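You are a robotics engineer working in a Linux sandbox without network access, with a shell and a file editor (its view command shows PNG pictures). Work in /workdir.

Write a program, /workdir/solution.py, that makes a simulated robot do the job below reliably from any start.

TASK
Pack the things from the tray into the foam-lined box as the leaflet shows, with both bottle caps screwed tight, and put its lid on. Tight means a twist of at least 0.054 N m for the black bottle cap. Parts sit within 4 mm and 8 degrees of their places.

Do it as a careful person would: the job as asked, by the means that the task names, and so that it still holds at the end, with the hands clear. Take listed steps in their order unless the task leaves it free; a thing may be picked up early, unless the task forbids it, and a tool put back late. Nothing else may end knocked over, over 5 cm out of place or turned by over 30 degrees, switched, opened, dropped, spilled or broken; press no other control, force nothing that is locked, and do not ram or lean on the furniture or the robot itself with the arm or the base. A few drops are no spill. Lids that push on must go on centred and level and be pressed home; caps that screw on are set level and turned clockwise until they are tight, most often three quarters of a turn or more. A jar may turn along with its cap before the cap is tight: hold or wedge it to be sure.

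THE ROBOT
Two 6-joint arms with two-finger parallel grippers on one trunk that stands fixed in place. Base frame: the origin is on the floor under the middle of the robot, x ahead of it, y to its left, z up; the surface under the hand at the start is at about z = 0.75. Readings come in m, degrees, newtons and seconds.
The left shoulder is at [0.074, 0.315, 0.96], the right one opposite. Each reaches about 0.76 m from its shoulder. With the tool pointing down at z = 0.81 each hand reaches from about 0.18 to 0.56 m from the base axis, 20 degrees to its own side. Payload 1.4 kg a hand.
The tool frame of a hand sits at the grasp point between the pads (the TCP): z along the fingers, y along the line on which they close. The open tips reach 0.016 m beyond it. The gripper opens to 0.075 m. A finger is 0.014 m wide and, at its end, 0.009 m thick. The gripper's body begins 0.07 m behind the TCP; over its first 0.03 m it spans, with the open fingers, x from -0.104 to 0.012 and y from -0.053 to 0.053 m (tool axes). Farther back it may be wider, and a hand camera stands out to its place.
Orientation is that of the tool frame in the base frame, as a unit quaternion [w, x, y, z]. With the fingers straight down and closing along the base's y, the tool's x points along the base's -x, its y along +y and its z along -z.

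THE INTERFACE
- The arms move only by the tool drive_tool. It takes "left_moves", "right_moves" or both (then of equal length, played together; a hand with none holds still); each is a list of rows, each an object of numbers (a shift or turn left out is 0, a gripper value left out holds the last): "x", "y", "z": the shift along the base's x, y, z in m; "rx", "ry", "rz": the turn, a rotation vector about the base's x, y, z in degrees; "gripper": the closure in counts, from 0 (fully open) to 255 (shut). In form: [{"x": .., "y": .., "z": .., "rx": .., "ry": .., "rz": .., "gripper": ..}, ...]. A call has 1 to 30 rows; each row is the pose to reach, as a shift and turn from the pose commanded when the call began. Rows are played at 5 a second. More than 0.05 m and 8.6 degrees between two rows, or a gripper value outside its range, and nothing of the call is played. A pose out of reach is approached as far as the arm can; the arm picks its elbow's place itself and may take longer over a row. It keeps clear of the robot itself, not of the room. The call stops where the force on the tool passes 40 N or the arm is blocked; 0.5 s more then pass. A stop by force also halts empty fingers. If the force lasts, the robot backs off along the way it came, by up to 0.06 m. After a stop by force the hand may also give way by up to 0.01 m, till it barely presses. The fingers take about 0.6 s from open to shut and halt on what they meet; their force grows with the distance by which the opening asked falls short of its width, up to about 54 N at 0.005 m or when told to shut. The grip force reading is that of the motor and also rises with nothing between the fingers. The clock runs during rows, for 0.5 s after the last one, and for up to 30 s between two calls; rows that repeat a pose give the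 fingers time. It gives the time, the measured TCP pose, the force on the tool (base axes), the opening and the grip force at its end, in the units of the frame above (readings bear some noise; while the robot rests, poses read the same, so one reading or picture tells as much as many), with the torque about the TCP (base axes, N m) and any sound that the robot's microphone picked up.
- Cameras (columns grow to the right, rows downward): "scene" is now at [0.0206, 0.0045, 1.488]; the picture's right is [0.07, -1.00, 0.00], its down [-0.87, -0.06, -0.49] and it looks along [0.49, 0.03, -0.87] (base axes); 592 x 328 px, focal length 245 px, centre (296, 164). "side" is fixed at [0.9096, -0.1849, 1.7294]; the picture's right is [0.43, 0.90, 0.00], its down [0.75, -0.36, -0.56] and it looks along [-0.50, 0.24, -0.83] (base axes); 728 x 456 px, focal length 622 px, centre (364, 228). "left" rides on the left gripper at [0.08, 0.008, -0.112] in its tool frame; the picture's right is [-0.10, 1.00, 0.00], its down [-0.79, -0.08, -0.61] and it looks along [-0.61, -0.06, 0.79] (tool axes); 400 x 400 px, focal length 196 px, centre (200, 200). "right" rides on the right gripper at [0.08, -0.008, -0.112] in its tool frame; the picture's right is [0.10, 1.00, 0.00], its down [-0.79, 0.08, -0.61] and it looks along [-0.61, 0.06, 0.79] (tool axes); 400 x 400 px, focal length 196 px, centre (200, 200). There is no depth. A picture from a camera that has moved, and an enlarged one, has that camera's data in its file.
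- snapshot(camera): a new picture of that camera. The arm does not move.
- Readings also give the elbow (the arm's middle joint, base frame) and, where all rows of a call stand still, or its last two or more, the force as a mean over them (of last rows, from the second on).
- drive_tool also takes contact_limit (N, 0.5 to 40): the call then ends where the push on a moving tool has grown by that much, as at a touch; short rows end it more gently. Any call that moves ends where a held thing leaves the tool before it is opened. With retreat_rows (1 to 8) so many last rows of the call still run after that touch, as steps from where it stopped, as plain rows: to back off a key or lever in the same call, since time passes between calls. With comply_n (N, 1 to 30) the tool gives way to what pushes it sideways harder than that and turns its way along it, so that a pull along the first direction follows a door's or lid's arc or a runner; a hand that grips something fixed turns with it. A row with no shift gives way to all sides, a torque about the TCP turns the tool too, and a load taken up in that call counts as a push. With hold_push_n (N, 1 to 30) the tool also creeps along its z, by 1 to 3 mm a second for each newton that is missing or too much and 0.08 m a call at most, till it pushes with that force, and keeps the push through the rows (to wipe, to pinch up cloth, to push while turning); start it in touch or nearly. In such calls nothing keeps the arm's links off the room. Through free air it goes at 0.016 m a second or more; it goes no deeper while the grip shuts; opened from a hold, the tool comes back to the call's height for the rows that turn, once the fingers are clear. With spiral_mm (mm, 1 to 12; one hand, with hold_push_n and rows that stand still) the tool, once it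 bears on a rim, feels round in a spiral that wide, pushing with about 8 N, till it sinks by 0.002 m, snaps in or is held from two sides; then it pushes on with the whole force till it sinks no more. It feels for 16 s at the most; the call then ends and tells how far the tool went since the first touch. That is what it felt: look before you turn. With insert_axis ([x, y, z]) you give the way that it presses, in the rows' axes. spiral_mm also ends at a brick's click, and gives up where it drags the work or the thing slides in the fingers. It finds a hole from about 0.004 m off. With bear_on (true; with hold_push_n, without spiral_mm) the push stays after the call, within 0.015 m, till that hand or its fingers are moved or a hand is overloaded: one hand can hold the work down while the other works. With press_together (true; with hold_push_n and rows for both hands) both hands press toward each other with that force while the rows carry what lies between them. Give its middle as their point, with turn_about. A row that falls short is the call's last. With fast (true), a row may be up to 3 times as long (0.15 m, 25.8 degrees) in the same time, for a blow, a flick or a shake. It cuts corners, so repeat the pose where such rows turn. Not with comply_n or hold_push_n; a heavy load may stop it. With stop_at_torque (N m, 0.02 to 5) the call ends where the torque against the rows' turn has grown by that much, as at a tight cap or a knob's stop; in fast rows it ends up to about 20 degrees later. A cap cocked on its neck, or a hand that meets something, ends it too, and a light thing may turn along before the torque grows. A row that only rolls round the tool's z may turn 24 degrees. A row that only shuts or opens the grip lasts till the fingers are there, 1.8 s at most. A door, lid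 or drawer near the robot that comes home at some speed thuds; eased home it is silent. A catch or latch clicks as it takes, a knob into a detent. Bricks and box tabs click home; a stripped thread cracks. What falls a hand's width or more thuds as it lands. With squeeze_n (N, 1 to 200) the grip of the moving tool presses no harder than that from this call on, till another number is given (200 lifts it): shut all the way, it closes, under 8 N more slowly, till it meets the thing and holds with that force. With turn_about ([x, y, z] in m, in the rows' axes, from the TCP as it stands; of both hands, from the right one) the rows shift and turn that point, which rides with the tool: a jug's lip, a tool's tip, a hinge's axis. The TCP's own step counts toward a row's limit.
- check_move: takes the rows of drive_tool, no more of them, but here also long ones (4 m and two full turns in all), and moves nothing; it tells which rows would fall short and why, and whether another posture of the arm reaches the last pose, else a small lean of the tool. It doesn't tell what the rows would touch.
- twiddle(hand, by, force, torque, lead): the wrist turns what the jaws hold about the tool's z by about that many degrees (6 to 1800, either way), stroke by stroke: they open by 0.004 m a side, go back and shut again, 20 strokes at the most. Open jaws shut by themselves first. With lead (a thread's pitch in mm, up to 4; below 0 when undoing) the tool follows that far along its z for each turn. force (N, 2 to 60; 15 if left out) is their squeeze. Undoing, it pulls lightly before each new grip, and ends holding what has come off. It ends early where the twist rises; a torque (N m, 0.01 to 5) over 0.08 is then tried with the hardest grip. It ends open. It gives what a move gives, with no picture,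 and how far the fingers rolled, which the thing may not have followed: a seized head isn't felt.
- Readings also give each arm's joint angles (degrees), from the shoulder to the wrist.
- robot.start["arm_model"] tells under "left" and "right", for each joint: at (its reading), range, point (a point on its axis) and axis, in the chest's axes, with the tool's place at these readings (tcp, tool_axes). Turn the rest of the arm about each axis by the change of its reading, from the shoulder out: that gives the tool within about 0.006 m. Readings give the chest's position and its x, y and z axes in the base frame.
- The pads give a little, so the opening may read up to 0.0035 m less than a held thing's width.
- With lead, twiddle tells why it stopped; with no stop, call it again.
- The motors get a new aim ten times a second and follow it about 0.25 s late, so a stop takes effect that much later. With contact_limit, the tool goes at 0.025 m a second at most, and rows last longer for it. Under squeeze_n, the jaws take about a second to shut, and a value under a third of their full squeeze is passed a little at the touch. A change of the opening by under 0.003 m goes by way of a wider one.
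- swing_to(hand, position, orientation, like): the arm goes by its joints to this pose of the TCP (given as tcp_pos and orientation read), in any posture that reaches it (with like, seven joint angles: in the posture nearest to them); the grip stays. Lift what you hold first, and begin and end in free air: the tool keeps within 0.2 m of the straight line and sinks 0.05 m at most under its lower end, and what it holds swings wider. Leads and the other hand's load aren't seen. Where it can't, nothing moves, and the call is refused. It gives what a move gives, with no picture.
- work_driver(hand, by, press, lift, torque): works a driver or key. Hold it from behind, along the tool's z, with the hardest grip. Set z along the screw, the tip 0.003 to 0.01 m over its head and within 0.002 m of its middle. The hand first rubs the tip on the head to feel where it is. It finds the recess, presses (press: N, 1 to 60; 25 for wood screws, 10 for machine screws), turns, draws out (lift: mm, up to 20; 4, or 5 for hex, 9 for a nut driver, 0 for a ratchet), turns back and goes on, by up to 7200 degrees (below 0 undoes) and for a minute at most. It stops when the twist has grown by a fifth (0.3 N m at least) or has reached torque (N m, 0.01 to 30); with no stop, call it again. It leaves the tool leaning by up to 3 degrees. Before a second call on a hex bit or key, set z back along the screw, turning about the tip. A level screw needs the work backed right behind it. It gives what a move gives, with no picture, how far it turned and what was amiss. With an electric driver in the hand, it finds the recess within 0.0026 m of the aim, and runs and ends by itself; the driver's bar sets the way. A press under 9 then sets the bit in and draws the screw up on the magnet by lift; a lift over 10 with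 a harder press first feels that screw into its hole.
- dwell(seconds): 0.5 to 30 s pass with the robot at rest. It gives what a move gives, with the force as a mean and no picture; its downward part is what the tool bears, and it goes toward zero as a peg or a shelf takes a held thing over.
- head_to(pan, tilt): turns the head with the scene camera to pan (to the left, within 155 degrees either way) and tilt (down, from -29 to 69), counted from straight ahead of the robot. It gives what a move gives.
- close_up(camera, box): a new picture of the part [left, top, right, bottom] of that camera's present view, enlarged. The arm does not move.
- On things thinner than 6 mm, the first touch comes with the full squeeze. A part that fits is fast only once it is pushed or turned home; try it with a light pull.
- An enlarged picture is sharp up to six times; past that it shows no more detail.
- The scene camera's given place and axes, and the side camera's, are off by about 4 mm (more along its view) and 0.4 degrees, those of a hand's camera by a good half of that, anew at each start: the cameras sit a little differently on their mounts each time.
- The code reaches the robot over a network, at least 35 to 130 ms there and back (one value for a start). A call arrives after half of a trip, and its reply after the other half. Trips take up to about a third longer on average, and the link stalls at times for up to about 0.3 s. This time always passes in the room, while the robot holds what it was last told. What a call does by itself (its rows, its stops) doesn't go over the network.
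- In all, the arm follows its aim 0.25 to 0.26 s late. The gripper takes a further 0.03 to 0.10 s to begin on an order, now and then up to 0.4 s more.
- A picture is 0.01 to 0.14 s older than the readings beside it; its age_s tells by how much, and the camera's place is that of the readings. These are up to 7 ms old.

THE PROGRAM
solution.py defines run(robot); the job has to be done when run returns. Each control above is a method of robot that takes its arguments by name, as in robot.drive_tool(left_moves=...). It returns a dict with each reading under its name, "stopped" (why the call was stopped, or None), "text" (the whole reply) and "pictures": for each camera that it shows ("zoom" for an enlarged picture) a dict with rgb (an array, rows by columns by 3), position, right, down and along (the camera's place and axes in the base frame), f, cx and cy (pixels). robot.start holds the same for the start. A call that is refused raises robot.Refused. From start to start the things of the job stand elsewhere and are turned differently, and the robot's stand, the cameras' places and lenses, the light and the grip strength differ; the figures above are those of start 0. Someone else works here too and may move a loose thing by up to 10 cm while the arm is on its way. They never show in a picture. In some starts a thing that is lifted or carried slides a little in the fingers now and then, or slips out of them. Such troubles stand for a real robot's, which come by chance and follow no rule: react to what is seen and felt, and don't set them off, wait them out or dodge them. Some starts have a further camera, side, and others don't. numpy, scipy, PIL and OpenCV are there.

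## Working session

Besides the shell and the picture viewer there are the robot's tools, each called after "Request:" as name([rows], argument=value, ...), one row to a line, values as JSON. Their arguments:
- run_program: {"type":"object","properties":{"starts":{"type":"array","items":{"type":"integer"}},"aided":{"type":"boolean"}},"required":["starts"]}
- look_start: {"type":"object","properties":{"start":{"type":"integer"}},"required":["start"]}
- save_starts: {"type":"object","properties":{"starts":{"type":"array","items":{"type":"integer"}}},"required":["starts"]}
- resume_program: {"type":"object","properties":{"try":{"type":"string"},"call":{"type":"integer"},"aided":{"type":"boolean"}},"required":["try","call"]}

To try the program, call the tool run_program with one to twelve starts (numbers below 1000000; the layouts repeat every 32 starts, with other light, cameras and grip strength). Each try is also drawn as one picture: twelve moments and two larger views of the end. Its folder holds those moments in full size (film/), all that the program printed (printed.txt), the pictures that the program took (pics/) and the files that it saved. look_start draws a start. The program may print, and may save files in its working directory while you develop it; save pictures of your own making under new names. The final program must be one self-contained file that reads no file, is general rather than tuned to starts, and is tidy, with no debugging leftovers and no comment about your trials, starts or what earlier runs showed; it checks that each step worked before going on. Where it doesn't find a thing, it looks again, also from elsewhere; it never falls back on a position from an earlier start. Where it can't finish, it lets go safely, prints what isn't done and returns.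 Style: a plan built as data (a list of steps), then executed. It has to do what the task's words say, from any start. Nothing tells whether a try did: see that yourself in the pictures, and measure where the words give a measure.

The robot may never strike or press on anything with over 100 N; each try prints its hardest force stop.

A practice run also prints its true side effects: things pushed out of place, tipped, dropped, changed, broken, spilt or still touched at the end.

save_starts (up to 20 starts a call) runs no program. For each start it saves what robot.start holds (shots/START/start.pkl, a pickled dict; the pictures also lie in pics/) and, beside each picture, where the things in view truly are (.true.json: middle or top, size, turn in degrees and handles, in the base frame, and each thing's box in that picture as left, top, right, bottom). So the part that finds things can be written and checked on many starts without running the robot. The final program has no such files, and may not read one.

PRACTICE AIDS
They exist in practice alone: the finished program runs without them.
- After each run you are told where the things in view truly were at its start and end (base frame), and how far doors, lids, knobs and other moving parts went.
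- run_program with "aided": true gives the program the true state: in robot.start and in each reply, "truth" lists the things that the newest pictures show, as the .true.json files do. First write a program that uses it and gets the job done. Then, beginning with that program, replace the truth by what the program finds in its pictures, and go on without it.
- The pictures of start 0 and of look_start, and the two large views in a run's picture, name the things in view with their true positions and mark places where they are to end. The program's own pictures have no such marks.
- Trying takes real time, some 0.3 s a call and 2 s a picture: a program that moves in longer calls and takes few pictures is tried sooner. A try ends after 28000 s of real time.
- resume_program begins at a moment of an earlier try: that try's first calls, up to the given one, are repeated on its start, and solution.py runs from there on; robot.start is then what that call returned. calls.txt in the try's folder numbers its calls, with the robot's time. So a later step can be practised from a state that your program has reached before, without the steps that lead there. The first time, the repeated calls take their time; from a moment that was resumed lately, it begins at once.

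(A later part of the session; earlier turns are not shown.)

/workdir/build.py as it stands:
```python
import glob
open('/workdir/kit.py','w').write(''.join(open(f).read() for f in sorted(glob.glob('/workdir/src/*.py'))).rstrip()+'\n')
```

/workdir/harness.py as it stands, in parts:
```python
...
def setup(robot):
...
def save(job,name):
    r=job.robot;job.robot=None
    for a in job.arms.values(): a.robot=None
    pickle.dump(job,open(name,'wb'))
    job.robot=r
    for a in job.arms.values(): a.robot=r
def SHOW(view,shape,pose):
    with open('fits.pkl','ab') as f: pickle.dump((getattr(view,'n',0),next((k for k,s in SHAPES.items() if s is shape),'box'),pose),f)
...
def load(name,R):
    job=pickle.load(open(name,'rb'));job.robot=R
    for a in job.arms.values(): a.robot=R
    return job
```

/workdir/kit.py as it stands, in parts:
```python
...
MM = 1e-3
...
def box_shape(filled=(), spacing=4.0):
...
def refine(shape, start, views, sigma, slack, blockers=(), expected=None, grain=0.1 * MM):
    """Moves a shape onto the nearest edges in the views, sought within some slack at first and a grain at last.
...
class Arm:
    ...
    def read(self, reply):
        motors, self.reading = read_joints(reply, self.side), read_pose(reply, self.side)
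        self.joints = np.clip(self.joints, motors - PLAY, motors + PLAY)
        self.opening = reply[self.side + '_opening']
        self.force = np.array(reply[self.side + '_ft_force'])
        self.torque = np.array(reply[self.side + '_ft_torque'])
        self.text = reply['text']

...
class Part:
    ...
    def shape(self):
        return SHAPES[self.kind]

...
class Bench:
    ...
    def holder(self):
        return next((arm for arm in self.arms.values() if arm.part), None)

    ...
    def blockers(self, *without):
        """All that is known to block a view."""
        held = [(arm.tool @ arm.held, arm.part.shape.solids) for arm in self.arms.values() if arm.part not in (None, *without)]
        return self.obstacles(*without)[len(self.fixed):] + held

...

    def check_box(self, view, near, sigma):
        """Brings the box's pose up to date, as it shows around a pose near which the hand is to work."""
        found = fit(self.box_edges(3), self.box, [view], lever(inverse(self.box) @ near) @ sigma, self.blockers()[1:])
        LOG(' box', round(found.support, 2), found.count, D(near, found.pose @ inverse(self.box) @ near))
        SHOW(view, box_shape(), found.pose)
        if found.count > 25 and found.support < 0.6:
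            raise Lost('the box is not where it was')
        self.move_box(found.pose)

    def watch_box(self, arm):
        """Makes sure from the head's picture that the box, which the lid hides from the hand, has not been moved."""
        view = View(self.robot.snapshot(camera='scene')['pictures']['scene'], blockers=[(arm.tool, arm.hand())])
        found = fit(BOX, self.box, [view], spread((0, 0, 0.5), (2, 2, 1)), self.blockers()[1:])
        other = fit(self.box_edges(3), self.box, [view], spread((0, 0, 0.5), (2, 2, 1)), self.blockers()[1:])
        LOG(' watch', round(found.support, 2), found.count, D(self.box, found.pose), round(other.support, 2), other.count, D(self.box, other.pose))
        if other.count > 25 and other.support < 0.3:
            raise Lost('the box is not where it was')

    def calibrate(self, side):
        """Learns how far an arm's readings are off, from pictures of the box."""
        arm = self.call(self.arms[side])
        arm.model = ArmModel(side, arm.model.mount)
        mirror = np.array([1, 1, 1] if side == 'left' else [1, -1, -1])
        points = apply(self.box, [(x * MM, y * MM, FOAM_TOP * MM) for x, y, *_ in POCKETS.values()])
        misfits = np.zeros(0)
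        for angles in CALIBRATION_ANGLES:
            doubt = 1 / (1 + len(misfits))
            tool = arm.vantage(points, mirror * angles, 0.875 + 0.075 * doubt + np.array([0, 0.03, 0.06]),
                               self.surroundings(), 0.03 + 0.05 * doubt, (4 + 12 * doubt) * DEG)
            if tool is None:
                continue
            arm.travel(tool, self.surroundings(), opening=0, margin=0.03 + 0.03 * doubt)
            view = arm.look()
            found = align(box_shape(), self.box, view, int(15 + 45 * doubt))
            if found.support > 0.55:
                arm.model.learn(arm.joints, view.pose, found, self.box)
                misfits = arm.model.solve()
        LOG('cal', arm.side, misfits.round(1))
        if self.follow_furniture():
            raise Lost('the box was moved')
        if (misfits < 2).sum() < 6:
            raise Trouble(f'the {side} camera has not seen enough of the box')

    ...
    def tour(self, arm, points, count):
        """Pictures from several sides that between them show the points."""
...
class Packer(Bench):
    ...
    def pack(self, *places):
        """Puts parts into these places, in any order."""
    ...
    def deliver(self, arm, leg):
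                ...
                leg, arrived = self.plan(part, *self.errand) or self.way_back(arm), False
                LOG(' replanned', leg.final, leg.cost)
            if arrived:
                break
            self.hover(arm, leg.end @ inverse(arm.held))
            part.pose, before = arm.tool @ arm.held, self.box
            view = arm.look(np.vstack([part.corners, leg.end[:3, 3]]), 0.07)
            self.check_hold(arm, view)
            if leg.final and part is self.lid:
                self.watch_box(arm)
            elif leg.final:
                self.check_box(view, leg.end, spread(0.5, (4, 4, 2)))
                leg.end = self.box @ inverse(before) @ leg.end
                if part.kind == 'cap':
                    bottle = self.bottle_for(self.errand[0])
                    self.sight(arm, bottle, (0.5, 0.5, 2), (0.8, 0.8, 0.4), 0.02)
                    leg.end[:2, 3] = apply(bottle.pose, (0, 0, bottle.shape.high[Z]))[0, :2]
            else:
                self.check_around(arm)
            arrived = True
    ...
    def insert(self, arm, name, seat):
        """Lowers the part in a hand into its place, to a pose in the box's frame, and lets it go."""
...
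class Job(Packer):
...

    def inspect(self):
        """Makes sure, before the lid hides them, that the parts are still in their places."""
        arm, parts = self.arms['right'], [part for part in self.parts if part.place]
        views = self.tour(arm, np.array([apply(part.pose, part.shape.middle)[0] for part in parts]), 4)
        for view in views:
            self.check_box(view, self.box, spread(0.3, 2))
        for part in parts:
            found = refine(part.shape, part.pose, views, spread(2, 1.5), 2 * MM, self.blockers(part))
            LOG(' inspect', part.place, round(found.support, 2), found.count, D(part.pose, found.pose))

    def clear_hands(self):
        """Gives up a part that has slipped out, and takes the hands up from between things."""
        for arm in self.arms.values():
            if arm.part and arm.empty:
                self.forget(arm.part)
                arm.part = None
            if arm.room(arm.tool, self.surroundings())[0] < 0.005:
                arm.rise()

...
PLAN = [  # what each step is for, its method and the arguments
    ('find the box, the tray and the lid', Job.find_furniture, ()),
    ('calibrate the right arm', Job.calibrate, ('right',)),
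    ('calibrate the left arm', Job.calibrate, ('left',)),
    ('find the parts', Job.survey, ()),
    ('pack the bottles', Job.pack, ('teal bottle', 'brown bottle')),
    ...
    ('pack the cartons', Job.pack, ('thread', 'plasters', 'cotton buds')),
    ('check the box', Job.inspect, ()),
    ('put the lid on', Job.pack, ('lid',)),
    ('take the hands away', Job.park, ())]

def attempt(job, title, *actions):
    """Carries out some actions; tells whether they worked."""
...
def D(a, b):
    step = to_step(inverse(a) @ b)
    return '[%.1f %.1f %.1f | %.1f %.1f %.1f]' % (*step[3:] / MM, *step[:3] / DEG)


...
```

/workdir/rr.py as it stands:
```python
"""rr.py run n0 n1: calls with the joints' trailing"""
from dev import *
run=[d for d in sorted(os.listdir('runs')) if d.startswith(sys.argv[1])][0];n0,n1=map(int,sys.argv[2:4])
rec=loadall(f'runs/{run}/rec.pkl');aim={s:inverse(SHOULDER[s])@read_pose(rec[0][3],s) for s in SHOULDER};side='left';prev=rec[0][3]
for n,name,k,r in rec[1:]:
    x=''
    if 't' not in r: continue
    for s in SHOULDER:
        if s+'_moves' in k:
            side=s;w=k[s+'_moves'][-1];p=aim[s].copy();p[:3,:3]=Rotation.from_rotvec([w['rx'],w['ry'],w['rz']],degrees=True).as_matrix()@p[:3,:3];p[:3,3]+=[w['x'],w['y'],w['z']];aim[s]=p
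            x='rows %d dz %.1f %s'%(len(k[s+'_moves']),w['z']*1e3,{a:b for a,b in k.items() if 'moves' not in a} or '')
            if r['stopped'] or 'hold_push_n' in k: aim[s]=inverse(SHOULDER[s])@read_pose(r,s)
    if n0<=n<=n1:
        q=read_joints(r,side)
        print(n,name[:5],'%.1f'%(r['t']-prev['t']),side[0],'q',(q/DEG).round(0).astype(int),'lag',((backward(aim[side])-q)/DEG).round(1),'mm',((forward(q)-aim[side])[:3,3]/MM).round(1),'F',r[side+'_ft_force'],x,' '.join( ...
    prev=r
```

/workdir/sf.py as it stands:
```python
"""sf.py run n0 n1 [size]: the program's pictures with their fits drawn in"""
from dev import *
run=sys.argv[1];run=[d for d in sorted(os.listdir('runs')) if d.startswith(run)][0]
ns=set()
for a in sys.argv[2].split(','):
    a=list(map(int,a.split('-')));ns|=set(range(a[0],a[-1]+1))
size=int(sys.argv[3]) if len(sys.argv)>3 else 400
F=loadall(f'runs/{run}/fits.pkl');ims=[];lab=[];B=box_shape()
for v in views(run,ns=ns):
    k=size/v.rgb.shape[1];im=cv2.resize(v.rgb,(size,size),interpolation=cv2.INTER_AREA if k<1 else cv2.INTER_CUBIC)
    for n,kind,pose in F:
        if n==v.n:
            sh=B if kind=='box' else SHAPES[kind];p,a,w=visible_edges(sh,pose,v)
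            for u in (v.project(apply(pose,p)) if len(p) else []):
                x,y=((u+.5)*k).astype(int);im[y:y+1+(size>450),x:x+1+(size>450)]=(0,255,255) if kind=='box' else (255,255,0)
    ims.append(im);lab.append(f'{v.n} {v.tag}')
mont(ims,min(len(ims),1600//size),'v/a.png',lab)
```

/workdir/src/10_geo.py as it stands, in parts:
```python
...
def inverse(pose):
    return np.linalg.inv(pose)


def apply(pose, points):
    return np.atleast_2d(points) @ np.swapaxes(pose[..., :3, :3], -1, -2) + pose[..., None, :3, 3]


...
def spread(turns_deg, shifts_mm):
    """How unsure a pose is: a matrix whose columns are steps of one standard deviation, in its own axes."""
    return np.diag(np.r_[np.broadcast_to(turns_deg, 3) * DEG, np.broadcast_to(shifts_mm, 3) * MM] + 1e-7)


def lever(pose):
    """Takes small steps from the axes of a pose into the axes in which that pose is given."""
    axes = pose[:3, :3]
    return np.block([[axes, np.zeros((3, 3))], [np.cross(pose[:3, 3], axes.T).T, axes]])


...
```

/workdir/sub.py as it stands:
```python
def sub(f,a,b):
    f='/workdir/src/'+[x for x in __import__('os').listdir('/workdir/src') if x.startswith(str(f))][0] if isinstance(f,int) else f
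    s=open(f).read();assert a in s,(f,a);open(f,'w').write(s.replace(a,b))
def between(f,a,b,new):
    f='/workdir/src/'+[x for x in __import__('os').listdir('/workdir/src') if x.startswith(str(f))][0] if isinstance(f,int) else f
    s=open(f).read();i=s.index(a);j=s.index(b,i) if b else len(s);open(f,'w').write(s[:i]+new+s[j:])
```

View /workdir/runs/024_start64/film.png

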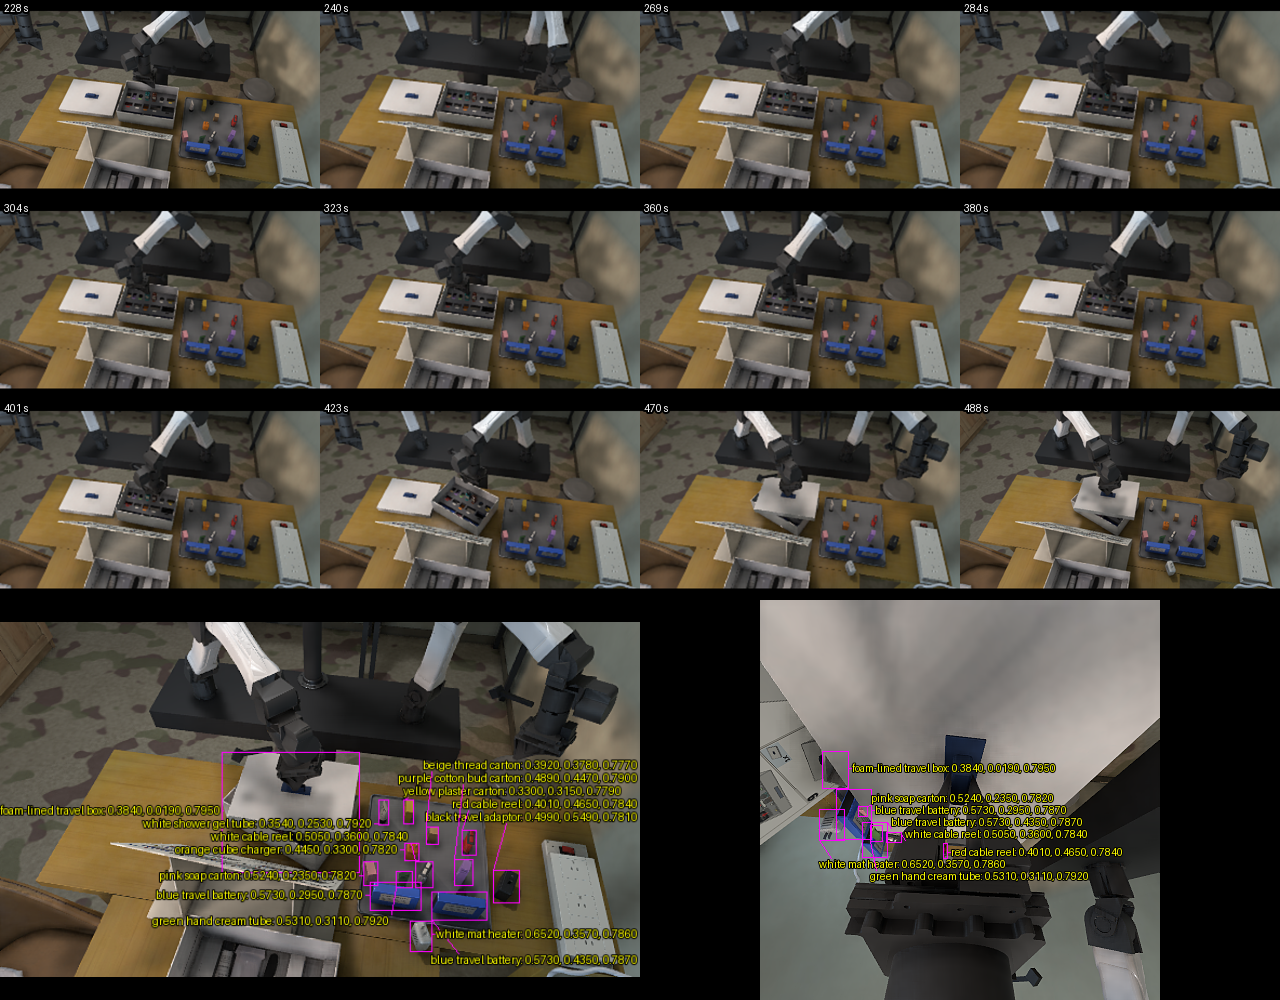

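```bash
cd /workdir; cat > e2.py <<'E'
from sub import *
between(70,"    def watch_box(","    def calibrate(","")
sub(75,"""            if leg.final and part is self.lid:
                self.watch_box(arm)
            elif leg.final:
""","""            if leg.final:
""")
between(80,"    def inspect(","    def clear_hands(",'''    def inspect(self):
        """Makes sure, before the lid hides them, where the box is and that the parts are still in their places."""
        arm = self.arms['left' if self.arms['right'].part else 'right']
        parts = [part for part in self.parts if part.place]
        views = self.tour(arm, np.array([apply(part.pose, part.shape.middle)[0] for part in parts]), 4)
        self.check_box(views, self.box, spread((0.1, 0.1, 1), (4, 4, 1)))
        for part in parts:
            found = refine(part.shape, part.pose, views, spread(2, 1.5), 2 * MM, self.blockers(part))
            LOG(' inspect', part.place, round(found.support, 2), found.count, D(part.pose, found.pose))

    def close(self):
        if self.lid.pose[Z, 3] < self.box[Z, 3] + 0.02 or self.holder():
            self.inspect()
        self.pack('lid')

''')
sub(80,"""    ('check the box', Job.inspect, ()),
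    ('put the lid on', Job.pack, ('lid',)),
""","""    ('check the box and put the lid on', Job.close, ()),
""")
sub(70,"def check_box(self, view, near, sigma):","def check_box(self, views, near, sigma):")
sub(70,"self.box, [view], lever(inverse(self.box) @ near)","self.box, views, lever(inverse(self.box) @ near)")
sub(70,"SHOW(view, box_shape(), found.pose)","[SHOW(view, box_shape(), found.pose) for view in views]")
sub(75,"self.check_box(view,","self.check_box([view],")
sub(80,"self.check_box(view,","self.check_box([view],")
E
python e2.py; python build.py
cat >> harness.py <<'E'
def full(robot,resume=None,first=0):
    R,LOG=setup(robot);attempt=kit.attempt;count=[first]
    def logged(job,title,*actions):
        R.tag=title[:14];LOG('==',title,len(actions))
        try: ok=attempt(job,title,*actions)
        except Exception:
            LOG('CRASH',traceback.format_exc()[-900:]);raise
        if ok and title!='let go':
            count[0]+=1;save(job,f'job{count[0]}.pkl');LOG('saved',count[0])
        return ok
    kit.attempt=logged
    if resume:
        job=load(resume,R);kit.Job=lambda robot:job;kit.PLAN=kit.PLAN[first:]
    kit.run(R)
E
cat > solution.py <<'E'
import sys
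sys.path.insert(0,'/workdir')
from harness import *
def run(robot):
    full(robot)
E
cat > rep.py <<'E'
"""rep.py RUN: short account of each start"""
import sys,glob,re
for d in sorted(glob.glob(f'/workdir/runs/{sys.argv[1]}*')):
    L=open(d+'/log.txt').read().split('\n');print('#####',d.split('/')[-1],L[-2][:60],'picks',sum(' grip ' in l for l in L),'tries',sum('  in [' in l for l in L),'seats',sum(' seated ' in l for l in L))
    for l in L:
        if any(w in l for w in ('TROUBLE','CRASH','screwed','pressed','gone','confirm','True'*(' follow' in l)or'@@',*sys.argv[2:])): print(l[:230])
E
```

```text
(no output)
```

Request:
run_program(starts=[96,97,99,100])

```text
start 96: the program ran to its end; ended at 2019 s after 1426 calls; force stops 0; side effects: none; picture: runs/025_start96/film.png
truly, at the start (base frame, m): foam-lined travel box middle [0.38, 0.036, 0.795], turned -90.0 degrees; brown bath oil bottle middle [0.295, 0.238, 0.785], turned 89.0 degrees; teal mouthwash bottle middle [0.342, 0.413, 0.785], turned 140.0 degrees; blue travel battery middle [0.573, 0.435, 0.787], turned -90.0 degrees; blue travel battery middle [0.573, 0.295, 0.787], turned -90.0 degrees; pink soap carton middle [0.524, 0.235, 0.782], turned -162.0 degrees; black travel adaptor middle [0.499, 0.549, 0.781], turned 159.0 degrees; white mat heater middle [0.652, 0.357, 0.786], turned -157.0 degrees; orange cube charger middle [0.445, 0.33, 0.782], turned -90.0 degrees; white cable reel middle [0.505, 0.36, 0.784], turned -24.0 degrees; red cable reel middle [0.401, 0.465, 0.784], turned -5.0 degrees; white shower gel tube middle [0.354, 0.253, 0.792], turned -157.0 degrees; green hand cream tube middle [0.531, 0.311, 0.792], turned -68.0 degrees; yellow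 plaster carton middle [0.33, 0.315, 0.779], turned -179.0 degrees; purple cotton bud carton middle [0.489, 0.447, 0.79], turned -107.0 degrees; beige thread carton middle [0.392, 0.378, 0.777], turned -1.0 degrees
truly, at the end (base frame, m): foam-lined travel box middle [0.375, 0.063, 0.795], turned -89.0 degrees; brown bath oil bottle middle [0.319, 0.081, 0.791], turned -89.0 degrees; teal mouthwash bottle middle [0.321, 0.044, 0.791], turned 91.0 degrees; blue travel battery middle [0.436, 0.14, 0.793], turned -89.0 degrees; blue travel battery middle [0.437, -0.013, 0.803], turned -90.0 degrees; pink soap carton middle [0.436, 0.065, 0.788], turned 91.0 degrees; black travel adaptor middle [0.38, 0.162, 0.791], turned 91.0 degrees; white mat heater middle [0.38, 0.096, 0.796], turned 91.0 degrees; orange cube charger middle [0.381, 0.049, 0.788], turned -89.0 degrees; white cable reel middle [0.381, 0.006, 0.79], turned -90.0 degrees; red cable reel middle [0.382, -0.043, 0.79], turned -89.0 degrees; white shower gel tube middle [0.32, 0.121, 0.798], turned 91.0 degrees; green hand cream tube middle [0.321, 0.008, 0.798], turned 90.0 degrees; yellow plaster carton middle [0.319, 0.169, 0.785], turned 91.0 degrees; purple cotton bud carton middle [0.322, -0.026, 0.796], turned 91.0 degrees; beige thread carton middle [0.322, -0.057, 0.783], turned 1.0 degrees
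Trouble in "pack the soap and the batteries": the cotton buds is not where it was
Trouble in "pack the soap and the batteries": the battery does not go into its place
Trouble in "pack the soap and the batteries": the box is not where it was
Trouble in "pack the plugs": the cotton buds is not where it was
Trouble in "check the box and put the lid on": the lid does not get to its place
Trouble in "check the box and put the lid on": the box is not where it was
Trouble in "check the box and put the lid on": the box is not where it was
Trouble in "check the box and put the lid on": the box is not where it was
Trouble in "check the box and put the lid on": the box is not where it was
Trouble in "check the box and put the lid on": the box is not where it was
Trouble in "check the box and put the lid on": the box is not where it was
Not done: check the box and put the lid on; take the hands away

start 97: the program ran to its end; ended at 1147 s after 794 calls; force stops 0; side effects: none; picture: runs/025_start97/film.png
truly, at the start (base frame, m): foam-lined travel box middle [0.374, -0.053, 0.795], turned -84.0 degrees; brown bath oil bottle middle [0.545, 0.211, 0.785], turned -87.0 degrees; teal mouthwash bottle middle [0.485, 0.357, 0.785], turned -119.0 degrees; blue travel battery middle [0.519, 0.492, 0.783], turned 7.0 degrees; blue travel battery middle [0.533, 0.15, 0.787], turned -171.0 degrees; pink soap carton middle [0.451, 0.318, 0.782], turned 176.0 degrees; black travel adaptor middle [0.57, 0.374, 0.785], turned 20.0 degrees; white mat heater middle [0.493, 0.24, 0.79], turned -81.0 degrees; orange cube charger middle [0.558, 0.306, 0.782], turned -44.0 degrees; white cable reel middle [0.66, 0.195, 0.78], turned 118.0 degrees; red cable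 reel middle [0.437, 0.383, 0.784], turned 127.0 degrees; white shower gel tube middle [0.428, 0.268, 0.792], turned -119.0 degrees; green hand cream tube middle [0.35, 0.359, 0.792], turned -116.0 degrees; yellow plaster carton middle [0.553, 0.255, 0.779], turned 172.0 degrees; purple cotton bud carton middle [0.361, 0.229, 0.79], turned 170.0 degrees; beige thread carton middle [0.375, 0.135, 0.777], turned -36.0 degrees
truly, at the end (base frame, m): foam-lined travel box middle [0.375, -0.054, 0.795], turned -84.0 degrees; brown bath oil bottle middle [0.319, -0.041, 0.791], turned -82.0 degrees; teal mouthwash bottle middle [0.323, -0.077, 0.791], turned -84.0 degrees; blue travel battery middle [0.429, 0.03, 0.793], turned -84.0 degrees; blue travel battery middle [0.444, -0.123, 0.793], turned 96.0 degrees; pink soap carton middle [0.435, -0.047, 0.788], turned -84.0 degrees; black travel adaptor middle [0.371, 0.045, 0.791], turned -84.0 degrees; white mat heater middle [0.377, -0.019, 0.796], turned -84.0 degrees; orange cube charger middle [0.382, -0.069, 0.788], turned -83.0 degrees; white cable reel middle [0.386, -0.11, 0.79], turned 96.0 degrees; red cable reel middle [0.391, -0.16, 0.79], turned 95.0 degrees; white shower gel tube middle [0.314, 0.0, 0.798], turned 96.0 degrees; green hand cream tube middle [0.326, -0.115, 0.798], turned 96.0 degrees; yellow plaster carton middle [0.31, 0.047, 0.785], turned 96.0 degrees; purple cotton bud carton middle [0.329, -0.148, 0.796], turned 96.0 degrees; beige thread carton middle [0.332, -0.178, 0.783], turned -174.0 degrees
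Trouble in "calibrate the right arm": the box was moved
Trouble in "calibrate the right arm": the box was moved
Trouble in "check the box and put the lid on": the lid is not where it was
Trouble in "check the box and put the lid on": the lid is not where it was
Trouble in "check the box and put the lid on": the lid is not where it was
Trouble in "check the box and put the lid on": the lid is not where it was
Trouble in "check the box and put the lid on": the lid is not where it was
Trouble in "check the box and put the lid on": the lid is not where it was
Trouble in "check the box and put the lid on": the lid is not where it was
Not done: check the box and put the lid on; take the hands away

start 99: the program ran to its end; ended at 1174 s after 439 calls; force stops 0; side effects: kit pack1 on the floor; kit rinse is still touched; picture: runs/025_start99/film.png
truly, at the start (base frame, m): foam-lined travel box middle [0.433, -0.152, 0.795], turned -90.0 degrees; brown bath oil bottle middle [0.413, 0.141, 0.785], turned 171.0 degrees; teal mouthwash bottle middle [0.626, 0.155, 0.785], turned -15.0 degrees; blue travel battery middle [0.623, 0.235, 0.787], turned -90.0 degrees; blue travel battery middle [0.695, 0.138, 0.783], turned -79.0 degrees; pink soap carton middle [0.466, 0.131, 0.782], turned -30.0 degrees; black travel adaptor middle [0.558, 0.394, 0.781], turned 164.0 degrees; white mat heater middle [0.572, 0.141, 0.79], turned -82.0 degrees; orange cube charger middle [0.62, 0.107, 0.782], turned 68.0 degrees; white cable reel middle [0.53, 0.054, 0.784], turned 149.0 degrees; red cable reel middle [0.564, 0.217, 0.784], turned 48.0 degrees; white shower gel tube middle [0.47, 0.083, 0.792], turned -64.0 degrees; green hand cream tube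 middle [0.638, 0.032, 0.792], turned 149.0 degrees; yellow plaster carton middle [0.348, 0.141, 0.779], turned 60.0 degrees; purple cotton bud carton middle [0.447, 0.178, 0.79], turned 87.0 degrees; beige thread carton middle [0.41, 0.213, 0.777], turned -162.0 degrees
truly, at the end (base frame, m): foam-lined travel box middle [0.433, -0.152, 0.795], turned -90.0 degrees; brown bath oil bottle middle [0.413, 0.141, 0.785], turned 171.0 degrees; teal mouthwash bottle middle [0.239, 0.549, 0.929], turned 144.0 degrees; blue travel battery middle [0.226, 0.392, 0.011], turned 56.0 degrees; blue travel battery middle [0.695, 0.138, 0.783], turned -79.0 degrees; pink soap carton middle [0.466, 0.131, 0.782], turned -30.0 degrees; black travel adaptor middle [0.558, 0.394, 0.781], turned 164.0 degrees; white mat heater middle [0.572, 0.141, 0.79], turned -82.0 degrees; orange cube charger middle [0.62, 0.107, 0.782], turned 68.0 degrees; white cable reel middle [0.53, 0.054, 0.784], turned 149.0 degrees; red cable reel middle [0.564, 0.217, 0.784], turned 48.0 degrees; white shower gel tube middle [0.47, 0.083, 0.792], turned -64.0 degrees; green hand cream tube middle [0.638, 0.032, 0.792], turned 149.0 degrees; yellow plaster carton middle [0.348, 0.141, 0.779], turned 60.0 degrees; purple cotton bud carton middle [0.447, 0.178, 0.79], turned 87.0 degrees; beige thread carton middle [0.41, 0.213, 0.777], turned -162.0 degrees
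Trouble in "pack the bottles": the teal bottle is not where it was
Trouble in "pack the bottles": the teal bottle is not where it was
Trouble in "pack the bottles": the teal bottle is not where it was
Trouble in "pack the bottles": the cotton buds is not where it was
Trouble in "pack the bottles": not found: battery
Trouble in "pack the bottles": not found: battery
Trouble in "pack the bottles": not found: battery
Trouble in "let go": there is no place to put the teal bottle
Not done: pack the bottles; screw on the teal bottle's cap; screw on the brown bottle's cap; pack the soap and the batteries; pack the plugs; pack the reels; pack the tubes; pack the cartons; check the box and put the lid on; take the hands away

start 100: the program ran to its end; ended at 2137 s after 1493 calls; force stops 0; side effects: none; picture: runs/025_start100/film.png
truly, at the start (base frame, m): foam-lined travel box middle [0.404, -0.108, 0.795], turned -89.0 degrees; brown bath oil bottle middle [0.404, 0.183, 0.785], turned 94.0 degrees; teal mouthwash bottle middle [0.367, 0.248, 0.785], turned -90.0 degrees; blue travel battery middle [0.623, 0.285, 0.787], turned -90.0 degrees; blue travel battery middle [0.704, 0.18, 0.783], turned -76.0 degrees; pink soap carton middle [0.491, 0.099, 0.782], turned 149.0 degrees; black travel adaptor middle [0.545, 0.289, 0.785], turned -121.0 degrees; white mat heater middle [0.609, 0.185, 0.79], turned 105.0 degrees; orange cube charger middle [0.453, 0.145, 0.782], turned 1.0 degrees; white cable reel middle [0.559, 0.12, 0.784], turned -90.0 degrees; red cable reel middle [0.386, 0.094, 0.784], turned 61.0 degrees; white shower gel tube middle [0.434, 0.097, 0.792], turned 52.0 degrees; green hand cream tube middle [0.444, 0.299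, 0.792], turned 124.0 degrees; yellow plaster carton middle [0.367, 0.182, 0.779], turned -90.0 degrees; purple cotton bud carton middle [0.544, 0.211, 0.79], turned -145.0 degrees; beige thread carton middle [0.431, 0.248, 0.777], turned -90.0 degrees
truly, at the end (base frame, m): foam-lined travel box middle [0.404, -0.108, 0.795], turned -89.0 degrees; brown bath oil bottle middle [0.349, -0.091, 0.791], turned -87.0 degrees; teal mouthwash bottle middle [0.35, -0.127, 0.791], turned 92.0 degrees; blue travel battery middle [0.465, -0.03, 0.793], turned -89.0 degrees; blue travel battery middle [0.467, -0.184, 0.793], turned -89.0 degrees; pink soap carton middle [0.465, -0.107, 0.788], turned 90.0 degrees; black travel adaptor middle [0.409, -0.009, 0.791], turned 91.0 degrees; white mat heater middle [0.409, -0.074, 0.796], turned 91.0 degrees; orange cube charger middle [0.408, -0.123, 0.788], turned 91.0 degrees; white cable reel middle [0.409, -0.167, 0.79], turned 91.0 degrees; red cable reel middle [0.41, -0.215, 0.79], turned -89.0 degrees; white shower gel tube middle [0.348, -0.05, 0.798], turned 91.0 degrees; green hand cream tube middle [0.35, -0.165, 0.798], turned 93.0 degrees; yellow plaster carton middle [0.349, -0.003, 0.785], turned 91.0 degrees; purple cotton bud carton middle [0.351, -0.198, 0.796], turned 91.0 degrees; beige thread carton middle [0.349, -0.228, 0.783], turned -90.0 degrees
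Trouble in "screw on the brown bottle's cap": the cap is not where it was
Trouble in "screw on the brown bottle's cap": the cap is not where it was
Trouble in "screw on the brown bottle's cap": the cap is not where it was
Trouble in "screw on the brown bottle's cap": the cap does not go into its place
Trouble in "pack the soap and the batteries": the cotton buds is not where it was
Trouble in "pack the soap and the batteries": the battery is not where it was
Trouble in "pack the reels": the white reel does not go into its place
Trouble in "check the box and put the lid on": the lid is not where it was
The box is packed and closed.
```

```bash
cd /workdir; python rep.py 025
```

```text
##### 025_start100 [1493 2137s 223c] saved 14 picks 25 tries 52 seats 18
[310 484s 80c]  screwed 558 0.87 [0.4 0.5 -1.4 | -1.3 0.5 0.1] [ 18.351 -55.161  60.356]
[348 538s 90c] TROUBLE screw on the brown bottle's cap Lost('the cap is not where it was') sight:1541<reach_round:1740<pick:1753<pack:1682<screw_on:1923
[408 643s 106c] TROUBLE screw on the brown bottle's cap Lost('the cap is not where it was') sight:1541<pick:1754<pack:1682<screw_on:1923<attempt:2020
[450 719s 115c] TROUBLE screw on the brown bottle's cap Lost('the cap is not where it was') sight:1541<pick:1754<pack:1682<screw_on:1923<attempt:2020
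[539 841s 125c] TROUBLE screw on the brown bottle's cap Trouble('the cap does not go into its place') insert:1814<deliver:1712<pack:1683<screw_on:1923<attempt:2020
[672 1061s 149c]  screwed 552 0.88 [-0.2 0.2 0.4 | -0.9 -0.4 -0.0] [-16.809 -54.574  62.311]
[677 1074s 152c] TROUBLE pack the soap and the batteries Lost('the cotton buds is not where it was') check_around:1565<reach_round:1741<pick:1753<pack:1682<attempt:2020
[807 1247s 168c] TROUBLE pack the soap and the batteries Lost('the battery is not where it was') sight:1541<pick:1754<pack:1682<attempt:2020
[1184 1682s 197c] TROUBLE pack the reels Trouble('the white reel does not go into its place') insert:1814<deliver:1712<pack:1683<attempt:2020
[1425 2020s 219c] TROUBLE check the box and put the lid on Lost('the lid is not where it was') sight:1541<reach_round:1744<pick:1753<pack:1682<close:1970
[1487 2128s 223c]  pressed [-0.3 0.6 -1.2 | 0.1 -0.0 -0.2] [4.3 2.2 9.7] []
##### 025_start96 [1425 2014s 189c] == let go 1 picks 29 tries 45 seats 27
[80 177s 54c] confirm brown bottle 0.58 402 [1.0 0.4 -0.5 | -0.4 -0.4 1.1]
[87 206s 69c] confirm heater 0.54 761 [0.2 -0.2 1.8 | 0.2 -1.0 2.5]
[214 393s 80c]  screwed 564 0.73 [0.2 -0.1 -0.2 | 0.2 0.4 -0.1] [ 18.875 -54.375  61.657]
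[332 560s 90c]  screwed 576 0.69 [0.3 0.4 0.7 | 0.0 0.7 0.2] [-18.211 -56.417  62.631]
[374 612s 100c] TROUBLE pack the soap and the batteries Lost('the cotton buds is not where it was') check_around:1565<reach_round:1741<pick:1753<pack:1682<attempt:2020
[520 792s 115c] TROUBLE pack the soap and the batteries Trouble('the battery does not go into its place') insert:1814<deliver:1712<pack:1683<attempt:2020
[562 849s 119c] TROUBLE pack the soap and the batteries Lost('the box is not where it was') check_box:1410<insert:1804<deliver:1712<pack:1683<attempt:2020
[570 862s 120c] follow [-26.2 -7.7 -0.0 | -0.0 0.4 1.4] True
[625 925s 126c] TROUBLE pack the plugs Lost('the cotton buds is not where it was') check_around:1565<reach_round:1741<pick:1753<pack:1682<attempt:2020
[979 1388s 159c]  pressed [-0.3 1.0 1.9 | 1.0 0.4 -0.1] [-1.3  1.2  8.2] []
[1007 1423s 161c]  pressed [-1.1 1.0 2.1 | 0.9 0.0 0.2] [ 0.2 -2.7 10.5] []
[1034 1450s 162c]  pressed [0.1 1.6 2.9 | 1.1 0.1 0.1] [-0.9 -1.1  8.8] []
[1063 1477s 164c]  pressed [-0.7 1.4 1.6 | 1.2 0.1 0.1] [ 0.  -1.7  8.5] []
[1090 1504s 166c]  pressed [-0.0 1.8 1.6 | 1.1 -0.0 0.1] [ 1.5 -2.8 10.8] []
[1119 1531s 167c]  pressed [-0.4 1.8 2.4 | 0.9 0.3 0.2] [ 0.5 -2.3  9.1] []
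[1145 1556s 169c]  pressed [0.4 2.2 1.6 | 1.2 -0.0 0.2] [-1.1 -1.4  8.7] []
[1181 1590s 171c]  pressed [-0.1 2.4 1.7 | 1.4 0.3 0.2] [ 0.7 -1.9  9. ] []
[1210 1618s 173c]  pressed [-0.0 2.2 1.7 | 1.1 -0.1 0.1] [ 0.5 -2.2  8.6] []
[1239 1646s 174c]  pressed [0.2 2.5 2.4 | 1.3 0.2 0.4] [-0.8 -1.4  8.5] []
[1244 1651s 174c] TROUBLE check the box and put the lid on Trouble('the lid does not get to its place') pack:1684<close:1970<attempt:2020
[1246 1656s 175c] follow [-2.1 -102.7 -0.4 | 0.2 0.2 -0.1] True
[1255 1676s 176c] TROUBLE check the box and put the lid on Lost('the box is not where it was') check_box:1410<inspect:1962<close:1969<attempt:2020
[1257 1681s 176c] follow [19.7 0.1 0.0 | 0.0 0.0 -0.1] True
[1266 1700s 177c] TROUBLE check the box and put the lid on Lost('the box is not where it was') check_box:1410<inspect:1962<close:1969<attempt:2020
[1303 1778s 180c] TROUBLE check the box and put the lid on Lost('the box is not where it was') check_box:1410<inspect:1962<close:1969<attempt:2020
[1344 1856s 183c] TROUBLE check the box and put the lid on Lost('the box is not where it was') check_box:1410<inspect:1962<close:1969<attempt:2020
[1383 1934s 185c] TROUBLE check the box and put the lid on Lost('the box is not where it was') check_box:1410<inspect:1962<close:1969<attempt:2020
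[1414 1991s 188c] gone lid 0.03628809444176845 94
[1425 2014s 189c] TROUBLE check the box and put the lid on Lost('the box is not where it was') check_box:1410<inspect:1962<close:1969<attempt:2020
##### 025_start97 [793 1142s 115c] == let go 1 picks 18 tries 19 seats 17
[25 42s 9c] follow [1.7 59.8 0.0 | 0.0 0.0 0.3] True
[25 42s 9c] TROUBLE calibrate the right arm Lost('the box was moved') calibrate:1434<attempt:2020
[26 42s 10c] follow [-1.7 -62.2 0.0 | 0.0 0.0 -2.5] True
[48 79s 16c] follow [-0.4 2.0 0.0 | 0.0 0.0 2.3] True
[48 79s 16c] TROUBLE calibrate the right arm Lost('the box was moved') calibrate:1434<attempt:2020
[254 396s 57c]  screwed 558 0.78 [0.4 0.3 0.3 | -0.6 1.5 0.0] [ 19.372 -54.296  62.516]
[328 508s 61c]  screwed 594 0.82 [1.1 -1.1 -1.0 | 2.1 2.2 -0.1] [-18.391 -53.948  60.854]
[721 986s 101c] TROUBLE check the box and put the lid on Lost('the lid is not where it was') sight:1541<reach_round:1740<pick:1753<pack:1682<close:1970
[723 991s 102c] follow [1.6 0.6 0.1 | 0.1 0.0 -2.9] True
[733 1011s 103c] TROUBLE check the box and put the lid on Lost('the lid is not where it was') sight:1541<reach_round:1740<pick:1753<pack:1682<close:1970
[735 1016s 104c] follow [0.1 0.9 0.1 | 0.1 0.0 -2.7] True
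[745 1038s 106c] TROUBLE check the box and put the lid on Lost('the lid is not where it was') sight:1541<reach_round:1740<pick:1753<pack:1682<close:1970
[747 1043s 107c] follow [1.5 0.6 -0.0 | 0.0 0.1 -3.0] True
[757 1064s 109c] TROUBLE check the box and put the lid on Lost('the lid is not where it was') sight:1541<reach_round:1740<pick:1753<pack:1682<close:1970
[759 1069s 109c] follow [1.6 0.6 0.2 | -0.0 0.0 -3.0] True
[769 1090s 111c] TROUBLE check the box and put the lid on Lost('the lid is not where it was') sight:1541<reach_round:1740<pick:1753<pack:1682<close:1970
[771 1096s 112c] follow [1.3 0.8 0.0 | 0.2 0.1 -3.0] True
[781 1116s 113c] TROUBLE check the box and put the lid on Lost('the lid is not where it was') sight:1541<reach_round:1740<pick:1753<pack:1682<close:1970
[783 1122s 114c] follow [1.6 0.6 0.1 | 0.0 0.1 -3.1] True
[793 1142s 115c] TROUBLE check the box and put the lid on Lost('the lid is not where it was') sight:1541<reach_round:1740<pick:1753<pack:1682<close:1970
##### 025_start99 [438 1141s 579c] == let go 1 picks 1 tries 0 seats 0
[78 170s 59c] confirm brown bottle 0.54 416 [0.3 0.3 -0.1 | 0.5 -0.4 -2.4]
[85 198s 73c] confirm heater 0.63 585 [-0.7 0.7 -0.8 | 0.2 0.3 0.0]
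[92 217s 79c] confirm cap 0.62 140 [-1.1 -0.4 -0.2 | -0.2 -0.2 -0.5]
[104 233s 82c] TROUBLE pack the bottles Lost('the teal bottle is not where it was') sight:1541<pick:1754<pack:1682<attempt:2020
[141 322s 100c] confirm teal bottle 0.57 500 [-0.8 -0.4 -1.0 | 0.5 -0.3 0.7]
[153 337s 101c] TROUBLE pack the bottles Lost('the teal bottle is not where it was') sight:1541<pick:1754<pack:1682<attempt:2020
[190 408s 110c] TROUBLE pack the bottles Lost('the teal bottle is not where it was') sight:1541<pick:1754<pack:1682<attempt:2020
[240 493s 122c] TROUBLE pack the bottles Lost('the cotton buds is not where it was') check_around:1565<deliver:1707<pack:1683<attempt:2020
[269 550s 124c] gone battery 0.14138286697707356 828
[309 693s 294c] TROUBLE pack the bottles Trouble('not found: battery') survey:1480<recover:1986<attempt:2020
[374 918s 445c] TROUBLE pack the bottles Trouble('not found: battery') survey:1480<recover:1986<attempt:2020
[438 1141s 578c] TROUBLE pack the bottles Trouble('not found: battery') survey:1480<recover:1986<attempt:2020
[438 1141s 579c] TROUBLE let go Trouble('there is no place to put the teal bottle') way_back:1731<put_back:1991<attempt:2020
```

```bash
cd /workdir; grep -A75 "== pack the bottles 1" runs/025_start99/log.txt | grep -v " seek " | cut -c1-200 | head -70
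```

```text
[92 217s 80c] == pack the bottles 1
[92 217s 81c] teal bottle teal bottle left askew cost 7.9 slant 46 tilt 10 [  3.193 -10.788  51.02 ] [-0.951 -0.255  0.174]
[95 226s 81c]  sight 0.68 104 [-0.4 0.4 -0.2 | 0.0 0.0 2.2]
[96 226s 81c]  around box 0.83 259
[101 231s 82c]  sight 0.68 50 [0.9 -0.5 -1.2 | 0.0 0.1 -0.0]
[102 232s 82c]  down [-0.5 1.0 -1.4 | -0.3 0.1 0.0] [0.2 0.  0.2]
[104 233s 82c]  sight 0.0 0 [-0.0 0.0 -0.0 | -0.0 0.0 -0.0]
[104 233s 82c] TROUBLE pack the bottles Lost('the teal bottle is not where it was') sight:1541<pick:1754<pack:1682<attempt:2020
[104 233s 82c] == pack the bottles 2
[108 241s 82c] spot 0.8 467 [ 0.443 -0.478  0.752] -86.91508745206542
[108 241s 82c] spot 0.92 698 [ 0.441 -0.162  0.752] -90.07688453612816
[108 241s 82c] follow [-0.0 -0.0 0.0 | 0.0 0.0 -0.0] False
[134 293s 84c] tray 0.71 757 [-0.4 1.3 -0.6 | 0.0 0.0 0.4]
[134 293s 84c] tray 0.54 731 [34.1 2.1 -0.8 | -0.0 0.0 0.8]
[134 293s 84c] tray 0.68 758 [-0.0 -0.7 0.0 | 0.0 -0.0 -0.2]
[134 293s 84c] tray 0.71 750 [-0.0 1.2 -0.5 | 0.1 0.0 0.2]
[134 293s 85c] tray 0.73 745 [-0.3 -0.8 2.3 | 0.0 0.0 0.2]
[141 322s 100c] confirm teal bottle 0.57 500 [-0.8 -0.4 -1.0 | 0.5 -0.3 0.7]
[141 322s 101c] teal bottle teal bottle left askew cost 8.1 slant 46 tilt 10 [  3.193 -10.788  51.02 ] [-0.951 -0.255  0.174]
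[143 329s 101c]  sight 0.68 86 [0.3 0.7 -0.1 | -0.0 0.0 0.6]
[144 329s 101c]  around box 0.86 228
[148 332s 101c]  sight 0.7 50 [-0.2 -0.1 -0.3 | -0.0 -0.0 -0.0]
[149 334s 101c]  down [-4.6 3.4 -3.8 | -1.0 -0.1 0.6] [ 2.4 -0.6 -0.1]
[153 337s 101c]  sight 0.0 0 [-0.0 0.0 0.0 | -0.0 0.0 0.0]
[153 337s 101c] TROUBLE pack the bottles Lost('the teal bottle is not where it was') sight:1541<pick:1754<pack:1682<attempt:2020
[153 337s 101c] == pack the bottles 2
[157 345s 102c] spot 0.8 467 [ 0.443 -0.478  0.753] -86.90988930292042
[157 345s 102c] spot 0.92 698 [ 0.441 -0.161  0.752] -90.07869369720711
[157 345s 102c] follow [-0.0 -0.0 0.0 | 0.0 0.0 -0.0] False
[181 393s 103c] tray 0.71 893 [-0.7 0.9 0.8 | 0.1 0.0 -0.2]
[181 393s 103c] tray 0.56 920 [33.1 0.8 0.3 | 0.1 0.0 -0.4]
[181 393s 104c] tray 0.71 887 [-0.9 0.9 0.3 | 0.1 0.0 -0.2]
[181 393s 104c] tray 0.71 891 [-0.8 1.0 0.6 | 0.1 0.0 -0.2]
[181 393s 104c] tray 0.72 890 [2.5 0.8 0.3 | 0.1 -0.0 -0.2]
[181 393s 105c] tray 0.55 922 [29.9 0.7 0.2 | 0.0 -0.0 -0.2]
[181 393s 105c] tray 0.61 768 [-44.0 0.8 -0.1 | 0.1 -0.0 -0.2]
[181 393s 110c] teal bottle teal bottle left askew cost 8.1 slant 46 tilt 10 [  3.193 -10.788  51.02 ] [-0.951 -0.255  0.174]
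[183 403s 110c]  sight 0.67 90 [0.1 -1.1 -0.4 | 0.0 -0.1 1.2]
[184 403s 110c]  around box 0.9 233
[187 406s 110c]  sight 0.68 50 [-0.0 -0.0 -0.1 | -0.0 -0.0 -0.0]
[188 408s 110c]  down [-0.1 -0.6 1.2 | 0.1 -0.2 0.1] [-1.2 -0.3  0.4]
[190 408s 110c]  sight 0.0 0 [-0.0 -0.0 0.0 | -0.0 -0.0 -0.0]
[190 408s 110c] TROUBLE pack the bottles Lost('the teal bottle is not where it was') sight:1541<pick:1754<pack:1682<attempt:2020
[190 408s 110c] == pack the bottles 2
[195 417s 110c] spot 0.8 467 [ 0.443 -0.478  0.752] -86.90609850674602
[195 417s 111c] spot 0.92 698 [ 0.441 -0.161  0.752] -90.07961940946585
[195 417s 111c] follow [-0.1 -0.0 0.0 | 0.0 0.0 -0.0] False
[219 464s 112c] tray 0.75 1041 [-2.3 -0.2 2.2 | -0.1 -0.0 -0.0]
[219 464s 117c] teal bottle teal bottle left askew cost 8.1 slant 46 tilt 10 [  3.193 -10.788  51.02 ] [-0.951 -0.255  0.174]
[221 473s 117c]  sight 0.62 120 [1.6 -2.4 -0.0 | 0.0 -0.0 -1.0]
[222 473s 117c]  around box 0.81 279
[226 477s 117c]  sight 0.6 95 [-1.2 -0.9 -0.8 | 0.1 -0.1 -0.1]
[227 479s 117c]  down [-0.8 -0.4 -0.5 | 0.3 -0.0 0.1] [ 0.3 -0.1  0.9]
[228 479s 117c]  sight 0.55 41 [0.7 0.2 -0.2 | -0.0 0.1 0.0]
[229 480s 117c]  grip 0.0241 0.032 [3.7 -3.0 3.6 | 0.2 0.0 -0.3] [2.4 0.5 0.8]
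[234 485s 118c]  askew [(np.float64(0.34), '[-1.1 1.8 1.3 | 1.6 0.7 0.2]'), (np.float64(0.32), '[-0.2 -0.1 -0.4 | -0.1 -0.3 -5.5]'), (np.float64(0.3), '[2.4 0.4 1.9 | 0.6 -0.8 -9.8]'), (np.float64(0.2
[234 485s 118c]  hold 0.3 0.41 125 [-0.5 0.2 0.4 | 0.1 0.1 0.2] [-0.3 -2.4 10.6 | -6.1 0.1 0.5]
[234 485s 118c]  opening 0.0233
[234 485s 121c]  replanned False 8.725213792067162
[238 493s 122c]  hold 0.41 0.54 113 [-0.2 0.1 0.7 | 0.2 -0.1 0.1] [-0.4 -4.0 -6.9 | -5.8 0.2 0.0]
[239 493s 122c]  around box 0.7 92
[240 493s 122c]  around cotton buds 0.03 0.02 106
[240 493s 122c] TROUBLE pack the bottles Lost('the cotton buds is not where it was') check_around:1565<deliver:1707<pack:1683<attempt:2020
[240 493s 122c] == pack the bottles 2
[243 500s 122c] spot 0.8 467 [ 0.443 -0.478  0.752] -86.91409661268135
[243 500s 122c] spot 0.92 698 [ 0.441 -0.161  0.752] -90.0825753556174
[243 500s 122c] follow [-0.0 -0.0 0.0 | 0.0 0.0 -0.0] False
[269 550s 124c] tray 0.77 737 [0.5 0.2 1.1 | 0.0 -0.0 0.0]
[269 550s 124c] gone battery 0.14138286697707356 828
```

```bash
cd /workdir; python sf.py 025_start99 95,101,104,149-153,183,190,221,226,228,234,238,239,240 400; python rr.py 025_start99 183 243 | cut -c1-200 | grep -v "\[\] *$" | awk '{print}' | sed -n '1,8p;30,70p' | cut -c1-190
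```

```text
185 drive 1.9 l q [ -5  66 -50 -33 -44 -80] lag [-0.1  0.7 -0.4 -0.  -0.2 -0. ] mm [0.3 1.5 4.6] F [1.3, 0.9, 0.4] rows 4 dz -61.4  
186 drive 0.8 l q [ -5  67 -52 -32 -44 -80] lag [ 0.1  0.5 -0.2 -0.2  0.   0.2] mm [-0.7 -0.9  3.4] F [3.5, -0.6, 0.4] rows 1 dz 0.5  
188 drive 1.7 l q [ -5  68 -47 -39 -44 -80] lag [ 0.1  0.6 -0.3 -0.   0.1  0.1] mm [-0. -1.  4.] F [-1.2, -0.3, 0.4] rows 5 dz -32.3  
189 drive 0.8 l q [ -5  69 -48 -38 -44 -80] lag [ 0.1  0.2  0.2 -0.5  0.2  0.3] mm [-0.4 -1.1  3. ] F [-2.2, -0.4, -0.9] rows 1 dz 1.8  
191 drive 1.5 l q [ -5  68 -52 -33 -44 -80] lag [ 0.1 -0.7  1.1 -0.8 -0.   0.1] mm [-0.8 -1.2 -2.2] F [-1.2, -0.6, -0.7] rows 4 dz 30.2  
192 drive 1.6 l q [ -5  64 -57 -26 -44 -80] lag [ 0.2 -0.7  0.7 -0.6 -0.4 -0.1] mm [-1.1 -1.1 -4.2] F [4.1, 0.7, -0.3] rows 5 dz 64.2  
193 drive 1.0 l q [ -5  63 -57 -25 -45 -81] lag [ 0.2 -0.3  0.2 -0.4 -0.2 -0.1] mm [-1.7 -1.6 -2.4] F [-3.7, 0.6, -0.7] rows 1 dz 3.3  
194 drive 5.0 l q [ 55   4  13 -33   0   0] lag [ 0.3 -0.6  0.7 -0.4  0.2  0.1] mm [ 2.8 -0.1  0.2] F [1.5, 0.6, 0.7] rows 22 dz 60.4  
233 drive 1.1 l q [ -4  66 -62 -22 -46 -85] lag [-0.3 -0.9 -1.6 -0.3 -0.7 -0.4] mm [ -5.9   4.9 -19.7] F [-0.9, -0.6, -2.9] rows 1 dz 2.8  
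235 drive 6.0 l q [   3   44  -21   -5  -46 -116] lag [-0.1 -0.2 -1.1  0.4 -0.7 -0.2] mm [-4.   2.5 -7. ] F [-0.4, 0.1, -2.4] rows 7 dz -13.7  
236 drive 0.8 l q [   2   45  -20   -7  -46 -115] lag [ 0.1 -0.1 -1.1  0.8 -0.5 -0. ] mm [-2.3  0.3 -6. ] F [-0.4, 0.1, -2.8] rows 1 dz -8.8  
237 drive 0.8 l q [   3   45  -20   -7  -45 -115] lag [ 0.   0.1 -1.6  1.3 -0.6 -0. ] mm [-2.5  1.  -6.7] F [-1.1, 0.0, -3.2] rows 1 dz -0.1  
241 drive 6.3 l q [ 54   4  13 -33   1   1] lag [ 0.3 -0.5 -0.9  1.2  0.1  0.1] mm [ 2.2  0.2 -6.2] F [1.9, 1.8, -2.2] rows 26 dz 77.8  
242 drive 0.8 l q [ 55   4  13 -32   0   0] lag [ 0.2 -0.7 -0.4  0.5 -0.3  0. ] mm [ 0.5  0.1 -4.9] F [0.6, -0.4, -0.9] rows 1 dz -1.9  heard: thud, thud
```

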